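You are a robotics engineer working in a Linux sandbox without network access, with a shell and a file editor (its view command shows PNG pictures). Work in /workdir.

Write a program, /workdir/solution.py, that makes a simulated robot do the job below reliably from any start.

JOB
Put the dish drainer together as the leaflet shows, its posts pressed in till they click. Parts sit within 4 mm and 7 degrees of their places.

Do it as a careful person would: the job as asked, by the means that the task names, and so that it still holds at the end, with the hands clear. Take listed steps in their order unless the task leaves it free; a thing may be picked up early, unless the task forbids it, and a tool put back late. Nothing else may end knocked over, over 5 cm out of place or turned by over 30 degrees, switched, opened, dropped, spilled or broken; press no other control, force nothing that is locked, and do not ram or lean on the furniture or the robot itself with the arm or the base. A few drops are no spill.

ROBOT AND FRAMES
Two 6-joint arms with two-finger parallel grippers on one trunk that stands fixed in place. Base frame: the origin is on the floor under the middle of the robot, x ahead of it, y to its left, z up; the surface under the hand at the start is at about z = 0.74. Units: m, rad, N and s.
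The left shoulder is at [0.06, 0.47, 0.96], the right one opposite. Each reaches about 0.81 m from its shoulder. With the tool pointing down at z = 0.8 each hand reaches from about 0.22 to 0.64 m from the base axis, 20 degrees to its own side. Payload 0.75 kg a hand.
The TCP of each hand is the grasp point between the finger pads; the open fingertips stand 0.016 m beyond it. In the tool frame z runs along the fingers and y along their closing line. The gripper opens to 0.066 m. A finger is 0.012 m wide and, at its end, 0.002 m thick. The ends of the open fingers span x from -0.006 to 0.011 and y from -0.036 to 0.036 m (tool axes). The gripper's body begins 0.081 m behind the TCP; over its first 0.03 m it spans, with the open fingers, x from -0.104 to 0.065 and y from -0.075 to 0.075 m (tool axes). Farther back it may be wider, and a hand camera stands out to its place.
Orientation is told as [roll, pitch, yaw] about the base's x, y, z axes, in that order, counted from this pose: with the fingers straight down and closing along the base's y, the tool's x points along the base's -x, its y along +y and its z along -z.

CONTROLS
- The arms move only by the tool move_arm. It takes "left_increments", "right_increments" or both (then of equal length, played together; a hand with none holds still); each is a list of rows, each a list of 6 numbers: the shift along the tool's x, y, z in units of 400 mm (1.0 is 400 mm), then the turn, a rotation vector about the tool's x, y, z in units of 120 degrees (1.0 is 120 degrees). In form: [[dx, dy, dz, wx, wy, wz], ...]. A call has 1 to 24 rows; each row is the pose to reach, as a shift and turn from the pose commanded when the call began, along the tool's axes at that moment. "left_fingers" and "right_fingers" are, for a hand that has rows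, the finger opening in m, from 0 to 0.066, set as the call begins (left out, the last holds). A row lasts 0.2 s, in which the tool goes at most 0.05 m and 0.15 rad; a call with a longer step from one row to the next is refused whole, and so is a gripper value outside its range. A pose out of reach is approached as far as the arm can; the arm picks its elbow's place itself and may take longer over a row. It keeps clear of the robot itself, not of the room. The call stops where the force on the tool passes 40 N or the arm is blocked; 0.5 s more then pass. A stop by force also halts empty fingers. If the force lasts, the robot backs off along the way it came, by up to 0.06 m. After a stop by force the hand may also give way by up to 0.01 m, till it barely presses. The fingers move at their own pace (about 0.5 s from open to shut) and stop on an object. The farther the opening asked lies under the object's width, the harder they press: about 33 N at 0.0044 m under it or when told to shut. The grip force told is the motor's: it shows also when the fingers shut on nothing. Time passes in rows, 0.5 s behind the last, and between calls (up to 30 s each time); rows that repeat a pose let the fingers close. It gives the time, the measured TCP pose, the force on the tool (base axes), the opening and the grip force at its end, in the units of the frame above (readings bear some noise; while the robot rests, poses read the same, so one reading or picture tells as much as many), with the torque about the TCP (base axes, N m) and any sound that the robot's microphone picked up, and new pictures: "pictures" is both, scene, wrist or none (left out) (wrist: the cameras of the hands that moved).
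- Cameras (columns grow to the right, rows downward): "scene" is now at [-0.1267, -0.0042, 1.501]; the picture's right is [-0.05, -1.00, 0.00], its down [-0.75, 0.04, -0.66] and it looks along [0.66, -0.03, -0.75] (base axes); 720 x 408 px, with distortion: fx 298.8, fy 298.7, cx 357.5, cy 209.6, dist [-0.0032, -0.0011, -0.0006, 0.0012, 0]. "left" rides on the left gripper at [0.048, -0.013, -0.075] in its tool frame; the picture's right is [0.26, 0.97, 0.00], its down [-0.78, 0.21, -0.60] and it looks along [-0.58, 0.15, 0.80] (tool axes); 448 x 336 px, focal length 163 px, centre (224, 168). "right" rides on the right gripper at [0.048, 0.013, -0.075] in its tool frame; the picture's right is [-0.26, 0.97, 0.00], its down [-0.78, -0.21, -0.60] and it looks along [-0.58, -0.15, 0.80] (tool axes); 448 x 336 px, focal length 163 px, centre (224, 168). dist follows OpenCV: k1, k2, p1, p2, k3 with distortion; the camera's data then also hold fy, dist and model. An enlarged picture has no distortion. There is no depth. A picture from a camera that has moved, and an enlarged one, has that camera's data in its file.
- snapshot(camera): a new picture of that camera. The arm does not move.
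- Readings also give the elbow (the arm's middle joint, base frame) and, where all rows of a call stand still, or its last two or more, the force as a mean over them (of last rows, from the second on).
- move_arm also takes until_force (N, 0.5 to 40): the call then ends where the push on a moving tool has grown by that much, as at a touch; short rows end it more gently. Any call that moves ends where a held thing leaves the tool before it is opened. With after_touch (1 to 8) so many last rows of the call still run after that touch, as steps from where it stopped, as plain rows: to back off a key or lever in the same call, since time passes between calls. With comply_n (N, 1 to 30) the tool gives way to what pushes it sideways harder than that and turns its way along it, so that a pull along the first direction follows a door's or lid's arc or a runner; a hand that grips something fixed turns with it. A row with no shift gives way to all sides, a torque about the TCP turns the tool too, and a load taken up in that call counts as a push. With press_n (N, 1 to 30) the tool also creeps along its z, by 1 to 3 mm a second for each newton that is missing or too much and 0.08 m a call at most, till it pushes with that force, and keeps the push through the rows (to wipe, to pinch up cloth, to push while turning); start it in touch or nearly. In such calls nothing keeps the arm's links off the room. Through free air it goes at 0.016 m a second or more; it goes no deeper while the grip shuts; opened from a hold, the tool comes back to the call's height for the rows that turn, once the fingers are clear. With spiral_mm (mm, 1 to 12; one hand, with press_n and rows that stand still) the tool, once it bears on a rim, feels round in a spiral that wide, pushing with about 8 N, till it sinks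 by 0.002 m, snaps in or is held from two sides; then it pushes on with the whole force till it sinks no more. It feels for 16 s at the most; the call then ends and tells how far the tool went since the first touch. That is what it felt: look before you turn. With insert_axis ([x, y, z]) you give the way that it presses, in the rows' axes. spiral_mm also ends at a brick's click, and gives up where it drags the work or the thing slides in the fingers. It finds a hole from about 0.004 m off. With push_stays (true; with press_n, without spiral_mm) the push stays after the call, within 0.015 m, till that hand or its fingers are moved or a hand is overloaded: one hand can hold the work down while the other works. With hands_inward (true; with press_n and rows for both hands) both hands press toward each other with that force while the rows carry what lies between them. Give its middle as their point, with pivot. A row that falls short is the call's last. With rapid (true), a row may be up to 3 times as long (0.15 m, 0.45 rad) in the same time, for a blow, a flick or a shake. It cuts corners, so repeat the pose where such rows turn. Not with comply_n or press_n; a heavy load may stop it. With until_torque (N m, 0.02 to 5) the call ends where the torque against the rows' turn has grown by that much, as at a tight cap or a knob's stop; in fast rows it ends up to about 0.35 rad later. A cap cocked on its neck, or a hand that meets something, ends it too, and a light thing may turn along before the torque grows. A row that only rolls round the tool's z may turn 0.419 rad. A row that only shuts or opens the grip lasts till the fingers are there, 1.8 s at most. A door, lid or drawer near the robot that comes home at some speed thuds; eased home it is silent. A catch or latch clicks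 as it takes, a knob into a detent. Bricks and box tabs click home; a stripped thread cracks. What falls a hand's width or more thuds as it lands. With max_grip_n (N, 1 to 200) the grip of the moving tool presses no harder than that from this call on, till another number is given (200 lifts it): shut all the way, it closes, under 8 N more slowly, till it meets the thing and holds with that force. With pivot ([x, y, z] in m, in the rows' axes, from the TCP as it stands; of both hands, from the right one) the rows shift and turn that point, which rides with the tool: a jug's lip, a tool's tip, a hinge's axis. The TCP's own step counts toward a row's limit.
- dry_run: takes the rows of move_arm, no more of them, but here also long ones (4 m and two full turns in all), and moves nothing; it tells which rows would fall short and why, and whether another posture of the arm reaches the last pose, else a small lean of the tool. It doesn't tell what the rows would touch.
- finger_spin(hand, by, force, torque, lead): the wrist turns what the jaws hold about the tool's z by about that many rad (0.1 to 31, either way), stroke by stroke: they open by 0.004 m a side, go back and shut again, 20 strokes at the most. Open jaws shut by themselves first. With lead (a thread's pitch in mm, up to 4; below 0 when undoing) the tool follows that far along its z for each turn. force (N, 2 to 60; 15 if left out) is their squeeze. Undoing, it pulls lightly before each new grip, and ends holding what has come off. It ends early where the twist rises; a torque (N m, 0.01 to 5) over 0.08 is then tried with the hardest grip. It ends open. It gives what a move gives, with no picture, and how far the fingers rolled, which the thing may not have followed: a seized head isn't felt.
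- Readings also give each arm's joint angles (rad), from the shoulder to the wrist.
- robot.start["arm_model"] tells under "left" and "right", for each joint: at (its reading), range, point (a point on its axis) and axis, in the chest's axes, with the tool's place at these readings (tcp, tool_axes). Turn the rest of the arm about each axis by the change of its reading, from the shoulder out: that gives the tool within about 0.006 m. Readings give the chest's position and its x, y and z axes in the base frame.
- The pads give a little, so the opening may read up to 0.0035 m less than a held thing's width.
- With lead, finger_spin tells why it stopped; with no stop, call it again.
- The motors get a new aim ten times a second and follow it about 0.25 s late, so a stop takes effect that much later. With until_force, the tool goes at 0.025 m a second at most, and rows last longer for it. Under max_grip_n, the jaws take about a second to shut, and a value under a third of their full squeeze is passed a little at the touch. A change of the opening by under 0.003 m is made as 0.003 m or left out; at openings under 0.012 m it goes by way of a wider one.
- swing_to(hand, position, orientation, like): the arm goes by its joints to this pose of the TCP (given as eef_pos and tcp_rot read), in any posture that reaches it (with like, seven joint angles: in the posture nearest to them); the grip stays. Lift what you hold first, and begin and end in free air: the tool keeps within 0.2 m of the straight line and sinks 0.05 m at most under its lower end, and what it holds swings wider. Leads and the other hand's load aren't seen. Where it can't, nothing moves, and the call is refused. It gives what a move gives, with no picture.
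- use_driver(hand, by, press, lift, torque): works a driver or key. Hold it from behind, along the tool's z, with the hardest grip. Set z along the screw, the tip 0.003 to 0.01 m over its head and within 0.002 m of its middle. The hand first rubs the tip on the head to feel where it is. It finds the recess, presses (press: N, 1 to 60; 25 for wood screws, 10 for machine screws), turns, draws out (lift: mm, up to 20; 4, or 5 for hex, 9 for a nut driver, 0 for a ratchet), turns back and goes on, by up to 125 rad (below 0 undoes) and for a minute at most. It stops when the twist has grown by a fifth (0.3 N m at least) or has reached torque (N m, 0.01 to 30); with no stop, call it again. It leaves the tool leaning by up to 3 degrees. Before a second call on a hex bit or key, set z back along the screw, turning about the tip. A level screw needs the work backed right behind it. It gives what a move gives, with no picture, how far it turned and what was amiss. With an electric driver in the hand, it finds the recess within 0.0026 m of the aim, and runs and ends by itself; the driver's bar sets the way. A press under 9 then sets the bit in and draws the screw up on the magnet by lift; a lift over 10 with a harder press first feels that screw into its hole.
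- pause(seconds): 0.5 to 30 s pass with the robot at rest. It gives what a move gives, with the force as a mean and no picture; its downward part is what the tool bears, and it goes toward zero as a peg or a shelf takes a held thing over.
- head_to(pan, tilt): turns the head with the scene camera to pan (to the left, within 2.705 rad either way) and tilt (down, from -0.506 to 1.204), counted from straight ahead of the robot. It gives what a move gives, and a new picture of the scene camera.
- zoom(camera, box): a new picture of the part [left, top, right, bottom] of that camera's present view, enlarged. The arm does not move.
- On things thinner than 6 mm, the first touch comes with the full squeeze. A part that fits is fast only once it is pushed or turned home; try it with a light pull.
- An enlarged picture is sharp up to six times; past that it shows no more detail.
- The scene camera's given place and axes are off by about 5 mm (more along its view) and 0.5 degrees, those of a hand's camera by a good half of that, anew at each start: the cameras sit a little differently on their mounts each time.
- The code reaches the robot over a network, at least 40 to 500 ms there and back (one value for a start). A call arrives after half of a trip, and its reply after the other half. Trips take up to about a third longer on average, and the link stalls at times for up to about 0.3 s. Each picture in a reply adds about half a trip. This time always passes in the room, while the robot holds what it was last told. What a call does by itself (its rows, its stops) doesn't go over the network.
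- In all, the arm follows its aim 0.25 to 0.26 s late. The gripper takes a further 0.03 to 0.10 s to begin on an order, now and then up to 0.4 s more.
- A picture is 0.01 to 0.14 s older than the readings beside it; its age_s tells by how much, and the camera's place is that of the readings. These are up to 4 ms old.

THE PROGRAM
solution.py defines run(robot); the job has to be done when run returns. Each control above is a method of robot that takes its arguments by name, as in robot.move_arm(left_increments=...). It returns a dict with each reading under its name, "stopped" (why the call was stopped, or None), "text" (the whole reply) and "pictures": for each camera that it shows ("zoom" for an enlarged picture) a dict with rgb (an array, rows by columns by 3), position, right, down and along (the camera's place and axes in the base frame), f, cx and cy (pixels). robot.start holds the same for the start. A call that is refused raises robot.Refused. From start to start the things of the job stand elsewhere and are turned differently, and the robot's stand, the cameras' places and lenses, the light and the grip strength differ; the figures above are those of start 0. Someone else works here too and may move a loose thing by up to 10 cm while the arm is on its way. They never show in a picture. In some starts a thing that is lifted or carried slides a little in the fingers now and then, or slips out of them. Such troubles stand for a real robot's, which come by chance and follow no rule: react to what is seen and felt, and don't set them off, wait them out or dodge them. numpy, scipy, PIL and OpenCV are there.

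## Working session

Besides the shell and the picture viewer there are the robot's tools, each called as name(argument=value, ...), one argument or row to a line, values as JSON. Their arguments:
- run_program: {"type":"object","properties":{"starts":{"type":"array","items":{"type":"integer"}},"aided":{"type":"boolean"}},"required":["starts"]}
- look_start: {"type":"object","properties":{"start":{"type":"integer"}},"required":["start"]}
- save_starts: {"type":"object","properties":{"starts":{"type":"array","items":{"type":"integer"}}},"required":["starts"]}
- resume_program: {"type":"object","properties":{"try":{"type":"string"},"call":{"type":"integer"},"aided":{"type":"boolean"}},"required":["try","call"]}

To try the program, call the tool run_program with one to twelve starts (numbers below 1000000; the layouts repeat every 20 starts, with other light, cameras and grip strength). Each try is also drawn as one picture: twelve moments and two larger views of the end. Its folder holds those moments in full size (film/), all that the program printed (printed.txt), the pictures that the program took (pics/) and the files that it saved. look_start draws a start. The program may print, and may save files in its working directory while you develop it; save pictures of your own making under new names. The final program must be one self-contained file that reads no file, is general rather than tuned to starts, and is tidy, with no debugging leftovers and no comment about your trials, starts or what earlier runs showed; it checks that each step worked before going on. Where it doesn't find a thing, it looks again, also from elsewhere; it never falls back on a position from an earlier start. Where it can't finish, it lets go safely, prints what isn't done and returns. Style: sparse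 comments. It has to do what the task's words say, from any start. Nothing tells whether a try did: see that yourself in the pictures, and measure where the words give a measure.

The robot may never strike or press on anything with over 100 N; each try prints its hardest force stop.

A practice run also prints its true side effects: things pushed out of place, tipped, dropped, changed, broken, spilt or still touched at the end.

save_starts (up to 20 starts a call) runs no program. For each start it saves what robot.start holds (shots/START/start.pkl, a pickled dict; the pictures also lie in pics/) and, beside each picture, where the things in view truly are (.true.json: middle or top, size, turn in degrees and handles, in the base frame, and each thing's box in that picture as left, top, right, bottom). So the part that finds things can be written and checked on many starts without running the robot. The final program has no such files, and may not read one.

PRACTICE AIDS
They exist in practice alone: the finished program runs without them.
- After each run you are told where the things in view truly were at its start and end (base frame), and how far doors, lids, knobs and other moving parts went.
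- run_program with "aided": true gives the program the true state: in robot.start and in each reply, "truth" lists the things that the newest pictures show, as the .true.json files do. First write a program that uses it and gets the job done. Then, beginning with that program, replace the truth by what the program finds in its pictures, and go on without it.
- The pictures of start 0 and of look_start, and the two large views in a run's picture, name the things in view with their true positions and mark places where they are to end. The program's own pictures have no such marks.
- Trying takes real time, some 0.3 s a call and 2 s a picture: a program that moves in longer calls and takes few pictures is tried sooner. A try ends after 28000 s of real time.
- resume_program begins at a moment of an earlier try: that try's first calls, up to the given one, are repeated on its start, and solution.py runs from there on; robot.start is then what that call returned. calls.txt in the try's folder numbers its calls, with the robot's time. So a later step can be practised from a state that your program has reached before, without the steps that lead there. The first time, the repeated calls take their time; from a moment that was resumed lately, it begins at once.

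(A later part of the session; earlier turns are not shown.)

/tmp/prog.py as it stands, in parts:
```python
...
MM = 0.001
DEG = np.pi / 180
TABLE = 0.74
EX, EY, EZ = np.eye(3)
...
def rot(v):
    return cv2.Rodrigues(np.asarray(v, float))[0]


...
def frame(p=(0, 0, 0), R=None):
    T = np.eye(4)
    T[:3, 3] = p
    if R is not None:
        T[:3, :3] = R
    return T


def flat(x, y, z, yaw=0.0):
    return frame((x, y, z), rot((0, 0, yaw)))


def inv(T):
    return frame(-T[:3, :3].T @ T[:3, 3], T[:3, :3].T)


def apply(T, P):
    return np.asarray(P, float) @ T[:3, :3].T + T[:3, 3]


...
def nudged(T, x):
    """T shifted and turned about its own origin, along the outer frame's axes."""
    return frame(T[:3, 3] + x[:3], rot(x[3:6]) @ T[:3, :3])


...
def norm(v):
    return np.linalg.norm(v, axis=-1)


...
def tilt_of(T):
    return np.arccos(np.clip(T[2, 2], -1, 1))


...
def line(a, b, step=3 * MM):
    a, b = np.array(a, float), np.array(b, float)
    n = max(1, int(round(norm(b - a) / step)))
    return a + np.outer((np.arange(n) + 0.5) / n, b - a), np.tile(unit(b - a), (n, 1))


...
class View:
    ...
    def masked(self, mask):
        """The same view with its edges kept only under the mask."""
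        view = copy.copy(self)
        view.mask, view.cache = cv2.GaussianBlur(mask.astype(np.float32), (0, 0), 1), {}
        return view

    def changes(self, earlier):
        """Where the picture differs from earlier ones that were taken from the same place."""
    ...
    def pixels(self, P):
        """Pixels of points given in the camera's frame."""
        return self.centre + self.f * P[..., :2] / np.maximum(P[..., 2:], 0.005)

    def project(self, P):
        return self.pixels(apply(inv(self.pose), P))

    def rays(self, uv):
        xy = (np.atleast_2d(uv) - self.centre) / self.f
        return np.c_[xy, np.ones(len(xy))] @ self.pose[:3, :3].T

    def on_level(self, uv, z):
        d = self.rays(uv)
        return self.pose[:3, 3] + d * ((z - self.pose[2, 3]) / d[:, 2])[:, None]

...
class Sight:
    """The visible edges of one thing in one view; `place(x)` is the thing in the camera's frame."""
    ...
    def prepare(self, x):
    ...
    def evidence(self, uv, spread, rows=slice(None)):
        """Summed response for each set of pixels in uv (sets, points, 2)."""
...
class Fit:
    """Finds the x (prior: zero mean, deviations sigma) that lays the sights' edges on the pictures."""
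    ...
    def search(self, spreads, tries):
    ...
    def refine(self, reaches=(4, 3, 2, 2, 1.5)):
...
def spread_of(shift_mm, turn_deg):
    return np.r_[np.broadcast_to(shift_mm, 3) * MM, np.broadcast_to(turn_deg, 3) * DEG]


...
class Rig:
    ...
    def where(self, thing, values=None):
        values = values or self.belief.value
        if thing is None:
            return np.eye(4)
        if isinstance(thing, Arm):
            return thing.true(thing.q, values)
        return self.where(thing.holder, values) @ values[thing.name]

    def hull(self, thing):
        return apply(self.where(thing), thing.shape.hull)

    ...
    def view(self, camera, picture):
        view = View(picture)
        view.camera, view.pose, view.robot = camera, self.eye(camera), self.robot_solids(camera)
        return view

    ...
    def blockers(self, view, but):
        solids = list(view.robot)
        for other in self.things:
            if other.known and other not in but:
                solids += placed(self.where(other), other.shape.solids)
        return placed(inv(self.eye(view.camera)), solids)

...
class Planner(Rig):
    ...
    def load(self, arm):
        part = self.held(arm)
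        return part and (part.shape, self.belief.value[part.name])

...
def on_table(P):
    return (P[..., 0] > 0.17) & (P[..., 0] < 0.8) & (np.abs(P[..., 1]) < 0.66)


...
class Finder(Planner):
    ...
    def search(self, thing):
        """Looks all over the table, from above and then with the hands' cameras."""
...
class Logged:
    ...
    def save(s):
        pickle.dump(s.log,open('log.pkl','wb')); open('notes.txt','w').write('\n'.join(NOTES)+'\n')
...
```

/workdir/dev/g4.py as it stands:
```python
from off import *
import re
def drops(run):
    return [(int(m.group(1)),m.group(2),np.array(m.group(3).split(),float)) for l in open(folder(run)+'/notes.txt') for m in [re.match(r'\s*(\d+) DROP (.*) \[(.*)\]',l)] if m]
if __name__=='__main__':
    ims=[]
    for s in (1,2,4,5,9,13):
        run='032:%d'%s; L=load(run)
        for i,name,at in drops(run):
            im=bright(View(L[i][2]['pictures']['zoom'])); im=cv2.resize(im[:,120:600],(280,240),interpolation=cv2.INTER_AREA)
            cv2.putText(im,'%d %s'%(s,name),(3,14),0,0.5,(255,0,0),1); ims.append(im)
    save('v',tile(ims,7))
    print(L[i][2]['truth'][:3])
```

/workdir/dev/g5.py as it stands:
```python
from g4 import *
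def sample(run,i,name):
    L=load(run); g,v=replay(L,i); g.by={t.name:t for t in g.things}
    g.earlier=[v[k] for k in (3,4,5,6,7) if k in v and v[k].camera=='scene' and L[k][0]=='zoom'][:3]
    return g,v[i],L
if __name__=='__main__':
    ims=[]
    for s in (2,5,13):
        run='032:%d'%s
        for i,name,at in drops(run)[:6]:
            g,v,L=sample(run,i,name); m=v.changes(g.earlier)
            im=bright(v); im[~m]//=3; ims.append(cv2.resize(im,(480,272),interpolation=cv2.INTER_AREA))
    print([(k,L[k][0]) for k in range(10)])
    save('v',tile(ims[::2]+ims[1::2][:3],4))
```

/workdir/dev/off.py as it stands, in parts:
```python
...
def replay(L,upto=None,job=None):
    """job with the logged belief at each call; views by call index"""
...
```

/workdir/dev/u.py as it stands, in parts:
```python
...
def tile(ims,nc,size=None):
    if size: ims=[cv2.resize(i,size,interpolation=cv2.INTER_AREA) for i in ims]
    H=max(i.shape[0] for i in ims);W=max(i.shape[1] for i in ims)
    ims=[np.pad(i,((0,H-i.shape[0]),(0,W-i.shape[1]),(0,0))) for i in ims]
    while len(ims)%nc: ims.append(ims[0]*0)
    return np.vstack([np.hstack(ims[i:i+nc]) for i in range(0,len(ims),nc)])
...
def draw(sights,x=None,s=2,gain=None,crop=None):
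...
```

```bash
cd /workdir/dev; cat > q.py <<'E'
from g5 import *
run='032:2'
for i,name,at in drops(run):
    g,v,L=sample(run,i,name)
    print(i,name,at,[ (k,L[k][0],L[k][1].get('camera')) for k in range(i,i+6) if k<len(L) and L[k][0]=='zoom'])
    for t in L[i][2]['truth']:
        if t.get('tilt',0)>3 or 'tilted' in t: print('   ',t)
print(L[i][2]['truth'][0], v.w, v.h, v.f)
E
python q.py; cat u.py | head -60
```

```text
67 post 1 [ 0.5  -0.22  0.85] [(67, 'zoom', 'scene'), (69, 'zoom', 'right')]
    {'name': 'teal cutlery cup', 'centre': [0.271, -0.286, 0.786], 'size': [0.056, 0.104, 0.08], 'yaw': -177.0, 'tilt': 13, 'foot_top_z': [0.74, 0.832]}
    {'name': 'teal glass post', 'centre': [0.5, -0.181, 0.748], 'size': [0.016, 0.016, 0.111], 'yaw': -91.0, 'tilt': 90, 'foot_top_z': [0.737, 0.759]}
101 divider 2 [ 0.38 -0.13  0.85] [(101, 'zoom', 'scene'), (103, 'zoom', 'right')]
    {'name': 'teal cutlery cup', 'centre': [0.27, -0.287, 0.786], 'size': [0.056, 0.104, 0.08], 'yaw': -177.0, 'tilt': 13, 'foot_top_z': [0.74, 0.832]}
    {'name': 'cup divider', 'centre': [0.345, -0.128, 0.76], 'size': [0.049, 0.003, 0.1], 'yaw': -91.0, 'tilt': 78, 'foot_top_z': [0.748, 0.771]}
    {'name': 'teal glass post', 'centre': [0.5, -0.181, 0.748], 'size': [0.016, 0.016, 0.111], 'yaw': -92.0, 'tilt': 90, 'foot_top_z': [0.737, 0.758]}
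137 hoop 1 [0.39 0.18 0.87] [(137, 'zoom', 'scene'), (139, 'zoom', 'left')]
    {'name': 'plate hoop', 'centre': [0.427, 0.163, 0.761], 'size': [0.006, 0.098, 0.088], 'yaw': 106.0, 'tilt': 88, 'foot_top_z': [0.747, 0.774]}
    {'name': 'teal cutlery cup', 'centre': [0.27, -0.287, 0.786], 'size': [0.056, 0.104, 0.08], 'yaw': -177.0, 'tilt': 13, 'foot_top_z': [0.74, 0.832]}
    {'name': 'cup divider', 'centre': [0.345, -0.128, 0.76], 'size': [0.049, 0.003, 0.1], 'yaw': -91.0, 'tilt': 78, 'foot_top_z': [0.748, 0.771]}
    {'name': 'teal glass post', 'centre': [0.5, -0.181, 0.748], 'size': [0.016, 0.016, 0.111], 'yaw': -92.0, 'tilt': 90, 'foot_top_z': [0.737, 0.758]}
162 sponge dish [ 0.39 -0.13  0.91] [(162, 'zoom', 'scene'), (164, 'zoom', 'right')]
    {'name': 'plate hoop', 'centre': [0.427, 0.163, 0.761], 'size': [0.006, 0.098, 0.088], 'yaw': 106.0, 'tilt': 88, 'foot_top_z': [0.747, 0.774]}
    {'name': 'teal cutlery cup', 'centre': [0.27, -0.287, 0.786], 'size': [0.056, 0.104, 0.08], 'yaw': -177.0, 'tilt': 13, 'foot_top_z': [0.74, 0.832]}
    {'name': 'cup divider', 'centre': [0.345, -0.128, 0.76], 'size': [0.049, 0.003, 0.1], 'yaw': -91.0, 'tilt': 78, 'foot_top_z': [0.748, 0.771]}
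    {'name': 'teal glass post', 'centre': [0.5, -0.181, 0.748], 'size': [0.016, 0.016, 0.111], 'yaw': -92.0, 'tilt': 90, 'foot_top_z': [0.737, 0.758]}
195 post 2 [ 0.5  -0.24  0.87] [(195, 'zoom', 'scene'), (197, 'zoom', 'right')]
    {'name': 'plate hoop', 'centre': [0.427, 0.163, 0.761], 'size': [0.006, 0.098, 0.088], 'yaw': 106.0, 'tilt': 88, 'foot_top_z': [0.747, 0.774]}
    {'name': 'teal cutlery cup', 'centre': [0.27, -0.287, 0.786], 'size': [0.056, 0.104, 0.08], 'yaw': -177.0, 'tilt': 13, 'foot_top_z': [0.74, 0.832]}
    {'name': 'cup divider', 'centre': [0.345, -0.128, 0.76], 'size': [0.049, 0.003, 0.1], 'yaw': -91.0, 'tilt': 78, 'foot_top_z': [0.748, 0.771]}
    {'name': 'teal glass post', 'centre': [0.5, -0.181, 0.748], 'size': [0.016, 0.016, 0.111], 'yaw': -93.0, 'tilt': 90, 'foot_top_z': [0.738, 0.758]}
    {'name': 'teal glass post', 'centre': [0.643, -0.288, 0.748], 'size': [0.016, 0.016, 0.111], 'yaw': -141.0, 'tilt': 90, 'foot_top_z': [0.738, 0.757]}
233 hoop 2 [0.39 0.17 0.88] [(233, 'zoom', 'scene'), (235, 'zoom', 'left')]
    {'name': 'plate hoop', 'centre': [0.597, 0.206, 0.743], 'size': [0.006, 0.098, 0.088], 'yaw': -162.0, 'tilt': 90, 'foot_top_z': [0.74, 0.746]}
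    {'name': 'plate hoop', 'centre': [0.428, 0.163, 0.761], 'size': [0.006, 0.098, 0.088], 'yaw': 106.0, 'tilt': 88, 'foot_top_z': [0.747, 0.774]}
    {'name': 'teal cutlery cup', 'centre': [0.27, -0.287, 0.786], 'size': [0.056, 0.104, 0.08], 'yaw': -177.0, 'tilt': 13, 'foot_top_z': [0.74, 0.832]}
    {'name': 'cup divider', 'centre': [0.345, -0.128, 0.76], 'size': [0.049, 0.003, 0.1], 'yaw': -91.0, 'tilt': 78, 'foot_top_z': [0.748, 0.771]}
    {'name': 'teal glass post', 'centre': [0.5, -0.181, 0.748], 'size': [0.016, 0.016, 0.111], 'yaw': -93.0, 'tilt': 90, 'foot_top_z': [0.738, 0.758]}
    {'name': 'teal glass post', 'centre': [0.643, -0.288, 0.748], 'size': [0.016, 0.016, 0.111], 'yaw': -141.0, 'tilt': 90, 'foot_top_z': [0.738, 0.757]}
256 cutlery cup [ 0.37 -0.14  0.92] [(256, 'zoom', 'scene'), (258, 'zoom', 'right')]
    {'name': 'plate hoop', 'centre': [0.597, 0.206, 0.743], 'size': [0.006, 0.098, 0.088], 'yaw': -162.0, 'tilt': 90, 'foot_top_z': [0.74, 0.746]}
    {'name': 'plate hoop', 'centre': [0.428, 0.163, 0.761], 'size': [0.006, 0.098, 0.088], 'yaw': 105.0, 'tilt': 88, 'foot_top_z': [0.747, 0.774]}
    {'name': 'teal cutlery cup', 'centre': [0.342, -0.188, 0.796], 'size': [0.056, 0.104, 0.08], 'yaw': 89.0, 'tilt': 48, 'foot_top_z': [0.748, 0.844]}
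    {'name': 'cup divider', 'centre': [0.345, -0.128, 0.76], 'size': [0.049, 0.003, 0.1], 'yaw': -91.0, 'tilt': 78, 'foot_top_z': [0.748, 0.771]}
    {'name': 'cup divider', 'centre': [0.345, -0.295, 0.774], 'size': [0.049, 0.003, 0.1], 'yaw': 95.0, 'tilt': 90, 'foot_top_z': [0.75, 0.799]}
    {'name': 'teal glass post', 'centre': [0.5, -0.181, 0.748], 'size': [0.016, 0.016, 0.111], 'yaw': -93.0, 'tilt': 90, 'foot_top_z': [0.738, 0.758]}
    {'name': 'teal glass post', 'centre': [0.643, -0.288, 0.748], 'size': [0.016, 0.016, 0.111], 'yaw': -141.0, 'tilt': 90, 'foot_top_z': [0.738, 0.757]}
{'name': 'drainer base', 'centre': [0.414, -0.002, 0.753], 'size': [0.33, 0.22, 0.026], 'yaw': -91.0, 'tilt': 0, 'foot_top_z': [0.74, 0.766]} 720 411 1187.2
import pickle,numpy as np,cv2,sys
from x_lib import *
np.set_printoptions(precision=4,suppress=True,linewidth=200)
def folder(r):
    import glob
    a,_,b=r.partition(':'); return sorted(glob.glob('/workdir/runs/%s_start%s'%(a,b or '*')))[0]
def load(run): 
    import glob
    L=pickle.load(open(folder(run)+'/log.pkl','rb')); d=folder(run)
    F=sorted(glob.glob(d+'/pics/*.png'),key=lambda f:int(f.split('/')[-1].split('_')[0]))
    for e in L[:0:-1]:
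        for c,p in list(e[2].get('pictures',{}).items()):
            f=F.pop(); assert f.endswith(c+'.png')
            if 'rgb' not in p: e[2]['pictures'][c]=Lazy(p,f)
    return L
class Lazy(dict):
    def __init__(s,p,f): super().__init__(p); s.f=f
    def __missing__(s,k):
        assert k=='rgb'; return cv2.imread(s.f)[:,:,::-1].copy()
def pics(L): return [(i,n,c,p) for i,(n,k,r,_) in enumerate(L) for c,p in r.get('pictures',{}).items()]
def bp(p,uv,z):
    uv=np.atleast_2d(uv).astype(float)
    d=p['along']+np.outer((uv[:,0]-p['cx'])/p['f'],p['right'])+np.outer((uv[:,1]-p['cy'])/p['f'],p['down'])
    return p['position']+d*((z-p['position'][2])/d[:,2])[:,None]
def save(name,im): cv2.imwrite(f'/workdir/pics/{name}.png',np.ascontiguousarray(im[:,:,::-1]) if im.ndim==3 else im)
def tile(ims,nc,size=None):
    if size: ims=[cv2.resize(i,size,interpolation=cv2.INTER_AREA) for i in ims]
    H=max(i.shape[0] for i in ims);W=max(i.shape[1] for i in ims)
    ims=[np.pad(i,((0,H-i.shape[0]),(0,W-i.shape[1]),(0,0))) for i in ims]
    while len(ims)%nc: ims.append(ims[0]*0)
    return np.vstack([np.hstack(ims[i:i+nc]) for i in range(0,len(ims),nc)])
from s1_core import *
def draw(sights,x=None,s=2,gain=None,crop=None):
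    sights=sights if isinstance(sights,list) else [sights]
    v=sights[0].view
    im=v.rgb.astype(float); 
    im=255*(im/np.percentile(im,99.5)).clip(0,1)**0.65
    im=cv2.resize(im.astype(np.uint8),None,fx=s,fy=s,interpolation=cv2.INTER_CUBIC)
    for q in sights:
        if x is not None: 
            if not q.prepare(x): continue
        d,c=q.offsets(1.5)
        for uv,dd,cc in zip(q.uv,d,c):
            col=(0,255,0) if cc>0.4 and abs(dd)<1.2 else (255,0,0)
            cv2.circle(im,(int(round(((uv[0]+.5)*s-.5)*4)),int(round(((uv[1]+.5)*s-.5)*4))),4,col,-1,cv2.LINE_AA,2)
    return im
def fingers(w):
    return [solid(np.vstack([corners((-.008,s*(w/2-.002),.019),(.013,s*(w/2+.005),.018)),corners((-.016,s*(w/2-.002),-.06),(.024,s*(w/2+.045),-.059))])) for s in(1,-1)]
def indexed(fn):
    def g(eye):
        E=fn(eye); return np.c_[E,np.arange(len(E))]
    return g
def geom_ba(fits,efn,G,keys,iters=4,reach=2,prior=.002):
    """fits: Fit objects whose sights use efn(eye,G)."""
    for it in range(iters):
        H=np.eye(len(keys))/prior**2; g=np.zeros(len(keys))
        for f in fits:
            f.refine((reach,reach))
            As=[];Bs=[];ds=[];ws=[]
            for s in f.seen():
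```

```bash
cd /workdir/dev; cat ed.py; cat > g6.py <<'E'
from g5 import *
import off
def rests(shape):
    ways=[]
    for polar in np.arange(9)*np.pi/8:
        n=int(np.ceil(16*np.sin(polar)/shape.folds-1e-6))
        for a in np.arange(max(n,1))*2*np.pi/shape.folds/max(n,1):
            ways.append((rot(polar*EY)@rot(a*EZ),2*np.pi if n else 2*np.pi/shape.folds))
    return [(frame((0,0,TABLE+0.01-(shape.hull@R[2]).min()),R),p) for R,p in ways]
def scan2(view, edges, shape, rests, keep, grain=0.011):
    radius = norm(shape.hull - shape.middle).max()
    centre = view.on_level((view.w / 2, view.h / 2), TABLE)[0]
    per_metre = view.f / norm(centre - view.pose[:3, 3])
    spread = min((4, 8, 12, 16), key=lambda s: abs(np.log(s / per_metre / grain)))
    grid = np.mgrid[0:view.w:0.7 * spread, 0:view.h:0.7 * spread].reshape(2, -1).T
    back, found = inv(view.pose), []
    for rest, period in rests:
        middle = apply(rest, shape.middle)
        places = view.on_level(grid, middle[2])
        places = places[on_table(places) & (view.rays(grid)[:, 2] < -0.2)]
        if not len(places):
            continue
        at = places.mean(0)
        shifts = ((places - at) @ back[:3, :3].T).astype(np.float32)
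        for yaw in np.linspace(0, period, int(period * radius * per_metre / spread / 1.6) + 1, endpoint=False):
            T = flat(*at, yaw) @ frame(-middle) @ rest
            sight = Sight(view, edges, lambda x: back @ T)
            if sight.prepare(None) < 10:
                continue
            rows = slice(None, None, 1 + len(sight.E) // 70)
            P = apply(back @ T, sight.E[rows, :3]).astype(np.float32)
            score = np.concatenate([sight.evidence(view.pixels(P + some[:, None]), spread, rows)
                                    for some in np.array_split(shifts, 1 + len(shifts) // 1500)]) / len(P)
            score=score*len(sight.E)**0.3
            for _ in range(2):
                k = score.argmax()
                found.append((score[k], frame(places[k] - at) @ T))
                score[norm(places - places[k]) < 0.025] = -1
    best = []
    for score, T in sorted(found, key=lambda c: -c[0]):
        if len(best) < keep and all(norm(apply(T, shape.hull) - apply(U, shape.hull)).max() > 0.025 for _, U in best):
            best.append((score, T))
    return best
def fresh(g,view,thing):
    mask=view.changes(g.earlier) if view.camera=='scene' else np.ones((view.h,view.w),bool)
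    mask=cv2.dilate(mask.astype(np.uint8),np.ones((5,5),np.uint8))
    if thing.name in g.first:
        cv2.fillConvexPoly(mask,cv2.convexHull(view.project(g.first[thing.name]).astype(np.int32)),1)
    for t in g.things:
        if t.known and t is not thing:
            T=inv(view.pose)@g.where(t); s=Sight(view,t.shape.visible,lambda x:T); s.prepare(None)
            for uv,n,z in zip(s.uv,s.normal,s.depth):
                d=n[::-1]*(1,-1)*0.002*view.f/z
                cv2.line(mask,(uv-d).round().astype(int).tolist(),(uv+d).round().astype(int).tolist(),0,3)
    return view.masked(mask)
def truths(L,i,name):
    key={'hoop':'plate hoop','post':'glass post','divi':'divider','spon':'sponge','cutl':'cutlery'}[name[:4]]
    return [t for t in L[i][2]['truth'] if key in t['name']]
def err(T,shape,ts):
    c=apply(T,shape.middle); t=min(ts,key=lambda t:norm(c-t['centre'])); return norm(c-t['centre'])/MM, tilt_of(T)/DEG-t['tilt'],t
def prep(run,i,name):
    L=load(run); g,v=replay(L,min(i+3,len(L)-1)); g.by={t.name:t for t in g.things}
    g.earlier=[v[k] for k in (3,4,5,6,7) if k in v and v[k].camera=='scene' and L[k][0]=='zoom'][:3]
    g0,_=replay(L,40); g.first={t.name:g0.hull(t) for t in g0.things if t.holder is None and t.known}
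    hv=next((v[k] for k in (i+1,i+2,i+3) if k in v and v[k].camera!='scene'),None)
    return g,v[i],hv,L
def one(a):
    run,i,name=a
    g,v,hv,L=prep(run,i,name); thing=g.by[name]; shape=thing.shape; t0=time.process_time()
    m=fresh(g,v,thing); rough=scan2(m,shape.visible,shape,rests(shape),16); t1=time.process_time(); ts=truths(L,i,name); out=[]
    for sc,T in rough:
        pose=lambda x,T=T: nudged(T@frame(shape.middle),x)@frame(-shape.middle)
        s=Sight(m,shape.visible,lambda x:inv(m.pose)@pose(x),g.blockers(m,[thing]))
        f=Fit([s],spread_of((8,8,10),10)).search([8,4,2],2000).refine()
        out.append(((f.support-0.3)*f.count,f.support,f.count,sc,pose(f.x)))
    order=sorted(range(len(out)),key=lambda k:-out[k][0])
    txt='%s %d %s %.0fs %.0fs tilt %d:'%(run,i,name,t1-t0,time.process_time()-t1,err(out[order[0]][4],shape,ts)[2]['tilt'])
    for k in order[:4]:
        e=err(out[k][4],shape,ts); txt+=' | #%d s%.2f n%d e%.0f t%.0f'%(k,out[k][1],out[k][2],e[0],e[1])
    T=inv(v.pose)@out[order[0]][4]; im=draw(Sight(v,shape.visible,lambda x:T),np.zeros(1),1); im[m.mask<0.5]//=2
    cv2.putText(im,run[4:]+' '+name,(125,24),0,0.8,(255,255,0),2)
    return txt,cv2.resize(im[:,120:600],(280,240),interpolation=cv2.INTER_AREA),[out[k] for k in order]
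if __name__=='__main__':
    from multiprocessing import Pool
    cv2.setNumThreads(1)
    A=[('032:%d'%s,i,name) for s in (1,2,4,5,9,13) for i,name,at in drops('032:%d'%s)]
    R=Pool().map(one,A,1)
    for r in R: print(r[0])
    save('v',tile([r[1] for r in R],7)); pickle.dump((A,[r[2] for r in R]),open('/tmp/g6.pkl','wb'))
E
nproc; time OMP_NUM_THREADS=1 OPENBLAS_NUM_THREADS=1 python g6.py
```

```text
def sub(f,a,b):
    f='/workdir/dev/'+f; s=open(f).read(); assert s.count(a)==1,(f,a,s.count(a)); open(f,'w').write(s.replace(a,b))
def between(f,a,b,new):
    f='/workdir/dev/'+f; s=open(f).read(); i=s.index(a); j=s.index(b,i) if b else len(s); open(f,'w').write(s[:i]+new+s[j:])
2
032:1 70 post 1 1s 1s tilt 101: | #2 s0.75 n77 e10 t-0 | #4 s0.73 n77 e11 t-1 | #0 s0.73 n72 e6 t2 | #14 s0.66 n78 e53 t33
032:1 105 divider 2 6s 1s tilt 100: | #7 s0.93 n102 e252 t-55 | #8 s0.93 n101 e268 t15 | #0 s0.92 n102 e229 t-55 | #1 s0.94 n97 e237 t-34
032:1 140 hoop 1 6s 1s tilt 90: | #11 s0.63 n165 e65 t-9 | #4 s0.77 n102 e3 t0 | #6 s0.58 n165 e77 t-10 | #12 s0.57 n166 e15 t-2
032:1 164 sponge dish 6s 2s tilt 0: | #14 s0.74 n262 e5 t1 | #1 s0.73 n250 e4 t1 | #2 s0.66 n262 e14 t1 | #0 s0.73 n215 e6 t1
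032:1 200 post 2 1s 1s tilt 1: | #6 s0.90 n74 e11 t-1 | #1 s0.72 n77 e8 t1 | #15 s0.73 n67 e29 t72 | #13 s0.67 n76 e18 t-3
032:1 236 hoop 2 7s 1s tilt 83: | #0 s0.79 n121 e6 t-1 | #14 s0.64 n150 e53 t-8 | #12 s0.60 n165 e13 t1 | #7 s0.59 n153 e23 t-0
032:1 260 cutlery cup 10s 2s tilt 12: | #0 s0.83 n321 e4 t0 | #1 s0.83 n321 e4 t0 | #10 s0.83 n321 e4 t0 | #15 s0.79 n316 e7 t0
032:2 67 post 1 1s 1s tilt 90: | #7 s0.58 n72 e23 t-11 | #0 s0.54 n78 e15 t-3 | #12 s0.49 n78 e29 t-2 | #6 s0.51 n72 e75 t-76
032:2 101 divider 2 6s 1s tilt 78: | #15 s0.68 n106 e112 t-56 | #13 s0.60 n92 e45 t81 | #10 s0.48 n100 e45 t-59 | #14 s0.42 n81 e266 t57
032:2 137 hoop 1 6s 1s tilt 88: | #15 s0.68 n163 e3 t3 | #12 s0.68 n164 e5 t3 | #9 s0.71 n148 e7 t3 | #1 s0.65 n164 e8 t3
032:2 162 sponge dish 6s 2s tilt 0: | #3 s0.84 n266 e4 t0 | #7 s0.84 n266 e2 t1 | #1 s0.84 n266 e2 t1 | #12 s0.83 n266 e2 t1
032:2 195 post 2 1s 1s tilt 90: | #2 s0.87 n78 e38 t-1 | #0 s0.86 n78 e9 t-3 | #7 s0.87 n76 e33 t-2 | #3 s0.82 n71 e59 t-57
032:2 233 hoop 2 7s 1s tilt 88: | #4 s0.71 n164 e13 t2 | #7 s0.80 n127 e16 t7 | #11 s0.63 n164 e20 t7 | #8 s0.56 n164 e61 t-70
032:2 256 cutlery cup 10s 2s tilt 48: | #6 s0.67 n317 e5 t0 | #0 s0.67 n317 e4 t0 | #4 s0.66 n317 e3 t1 | #3 s0.66 n317 e3 t0
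032:4 65 post 1 1s 1s tilt 98: | #4 s0.87 n77 e3 t-4 | #13 s0.80 n77 e22 t1 | #3 s0.69 n71 e4 t-22 | #5 s0.70 n67 e59 t-81
032:4 99 divider 2 5s 1s tilt 3: | #7 s0.68 n103 e113 t46 | #9 s0.67 n93 e131 t64 | #5 s0.59 n95 e124 t129 | #8 s0.55 n106 e129 t108
032:4 134 hoop 1 6s 1s tilt 90: | #14 s0.65 n125 e87 t-21 | #9 s0.46 n162 e147 t5 | #5 s0.45 n162 e144 t38 | #6 s0.45 n162 e143 t19
032:4 156 sponge dish 6s 2s tilt 12: | #1 s0.83 n222 e8 t-1 | #3 s0.83 n222 e6 t-1 | #9 s0.78 n207 e16 t-2 | #7 s0.82 n137 e8 t155
032:4 190 post 2 1s 1s tilt 98: | #11 s0.88 n78 e8 t-4 | #5 s0.89 n75 e4 t2 | #9 s0.87 n76 e15 t1 | #7 s0.81 n77 e22 t-1
032:4 226 hoop 2 6s 1s tilt 105: | #3 s0.79 n124 e5 t1 | #15 s0.48 n104 e25 t-16 | #10 s0.41 n162 e193 t8 | #13 s0.42 n132 e155 t-8
032:4 248 cutlery cup 17s 2s tilt 7: | #2 s0.86 n327 e6 t0 | #6 s0.86 n326 e6 t0 | #0 s0.86 n321 e8 t0 | #11 s0.91 n239 e6 t165
032:5 65 post 1 1s 1s tilt 90: | #4 s0.85 n78 e4 t2 | #11 s0.85 n78 e15 t-0 | #9 s0.83 n77 e32 t-4 | #7 s0.83 n76 e33 t20
032:5 100 divider 2 6s 1s tilt 93: | #15 s0.86 n105 e7 t-1 | #13 s0.69 n105 e31 t-25 | #0 s0.60 n100 e39 t-47 | #6 s0.59 n98 e34 t-41
032:5 138 hoop 1 6s 1s tilt 109: | #14 s0.70 n156 e11 t17 | #10 s0.68 n137 e9 t7 | #5 s0.64 n142 e24 t-95 | #4 s0.52 n163 e215 t-10
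032:5 161 sponge dish 6s 2s tilt 162: | #6 s0.80 n151 e12 t-2 | #11 s0.78 n151 e15 t-2 | #1 s0.50 n242 e15 t-142 | #10 s0.49 n240 e11 t-144
032:5 194 post 2 1s 1s tilt 90: | #7 s0.85 n78 e12 t0 | #0 s0.86 n77 e13 t3 | #3 s0.81 n77 e40 t21 | #9 s0.79 n76 e40 t-4
032:5 230 hoop 2 6s 1s tilt 116: | #5 s0.67 n165 e9 t0 | #9 s0.58 n165 e22 t8 | #7 s0.58 n165 e64 t-73 | #8 s0.61 n149 e34 t-94
032:5 253 cutlery cup 9s 2s tilt 54: | #2 s0.77 n343 e3 t1 | #0 s0.77 n343 e6 t1 | #1 s0.76 n343 e5 t1 | #6 s0.78 n243 e6 t70
032:9 65 post 1 1s 1s tilt 90: | #2 s0.68 n76 e35 t7 | #3 s0.60 n78 e34 t-12 | #10 s0.60 n79 e46 t41 | #6 s0.58 n73 e6 t2
032:9 99 divider 2 5s 1s tilt 90: | #7 s0.69 n102 e76 t-43 | #10 s0.65 n95 e69 t42 | #4 s0.61 n92 e174 t119 | #11 s0.70 n62 e190 t97
032:9 135 hoop 1 6s 1s tilt 96: | #11 s0.79 n164 e15 t-4 | #10 s0.77 n164 e31 t-1 | #15 s0.64 n164 e73 t-5 | #9 s0.67 n137 e38 t-6
032:9 161 sponge dish 6s 2s tilt 15: | #2 s0.80 n264 e11 t1 | #0 s0.79 n263 e9 t1 | #5 s0.74 n238 e8 t-1 | #6 s0.74 n238 e9 t-1
032:9 196 post 2 1s 1s tilt 80: | #1 s0.78 n73 e45 t-36 | #6 s0.90 n56 e5 t11 | #0 s0.73 n76 e31 t36 | #13 s0.72 n73 e5 t1
032:9 232 hoop 2 6s 1s tilt 90: | #9 s0.70 n162 e13 t0 | #11 s0.63 n132 e32 t-10 | #15 s0.42 n162 e122 t23 | #10 s0.42 n162 e111 t-19
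032:9 256 cutlery cup 19s 2s tilt 0: | #0 s0.85 n283 e11 t0 | #1 s0.85 n186 e11 t178 | #4 s0.68 n225 e6 t173 | #7 s0.55 n343 e15 t10
032:13 69 post 1 1s 1s tilt 1: | #0 s0.87 n72 e5 t-0 | #9 s0.82 n72 e14 t0 | #14 s0.76 n77 e31 t86 | #3 s0.75 n69 e19 t19
032:13 102 divider 2 5s 1s tilt 32: | #4 s0.65 n78 e246 t36 | #0 s0.75 n55 e25 t13 | #8 s0.53 n103 e232 t-9 | #15 s0.53 n102 e229 t29
032:13 138 hoop 1 6s 1s tilt 68: | #1 s0.59 n155 e12 t26 | #6 s0.54 n165 e30 t1 | #2 s0.55 n156 e6 t-0 | #7 s0.53 n155 e22 t-5
032:13 162 sponge dish 6s 2s tilt 0: | #8 s0.72 n225 e15 t1 | #2 s0.71 n225 e16 t1 | #1 s0.71 n225 e16 t1 | #3 s0.71 n225 e19 t2
032:13 197 post 2 1s 1s tilt 0: | #12 s0.83 n74 e6 t1 | #5 s0.83 n73 e6 t1 | #14 s0.83 n73 e6 t1 | #15 s0.80 n76 e28 t87
032:13 233 hoop 2 7s 1s tilt 68: | #15 s0.58 n160 e10 t18 | #12 s0.57 n166 e10 t1 | #5 s0.57 n155 e8 t0 | #9 s0.54 n161 e23 t-6
032:13 255 cutlery cup 9s 2s tilt 0: | #0 s0.72 n326 e7 t0 | #8 s0.66 n225 e7 t178 | #12 s0.50 n334 e5 t10 | #6 s0.50 n343 e36 t19
real	2m45.892s
user	5m19.983s
sys	0m2.071s
```

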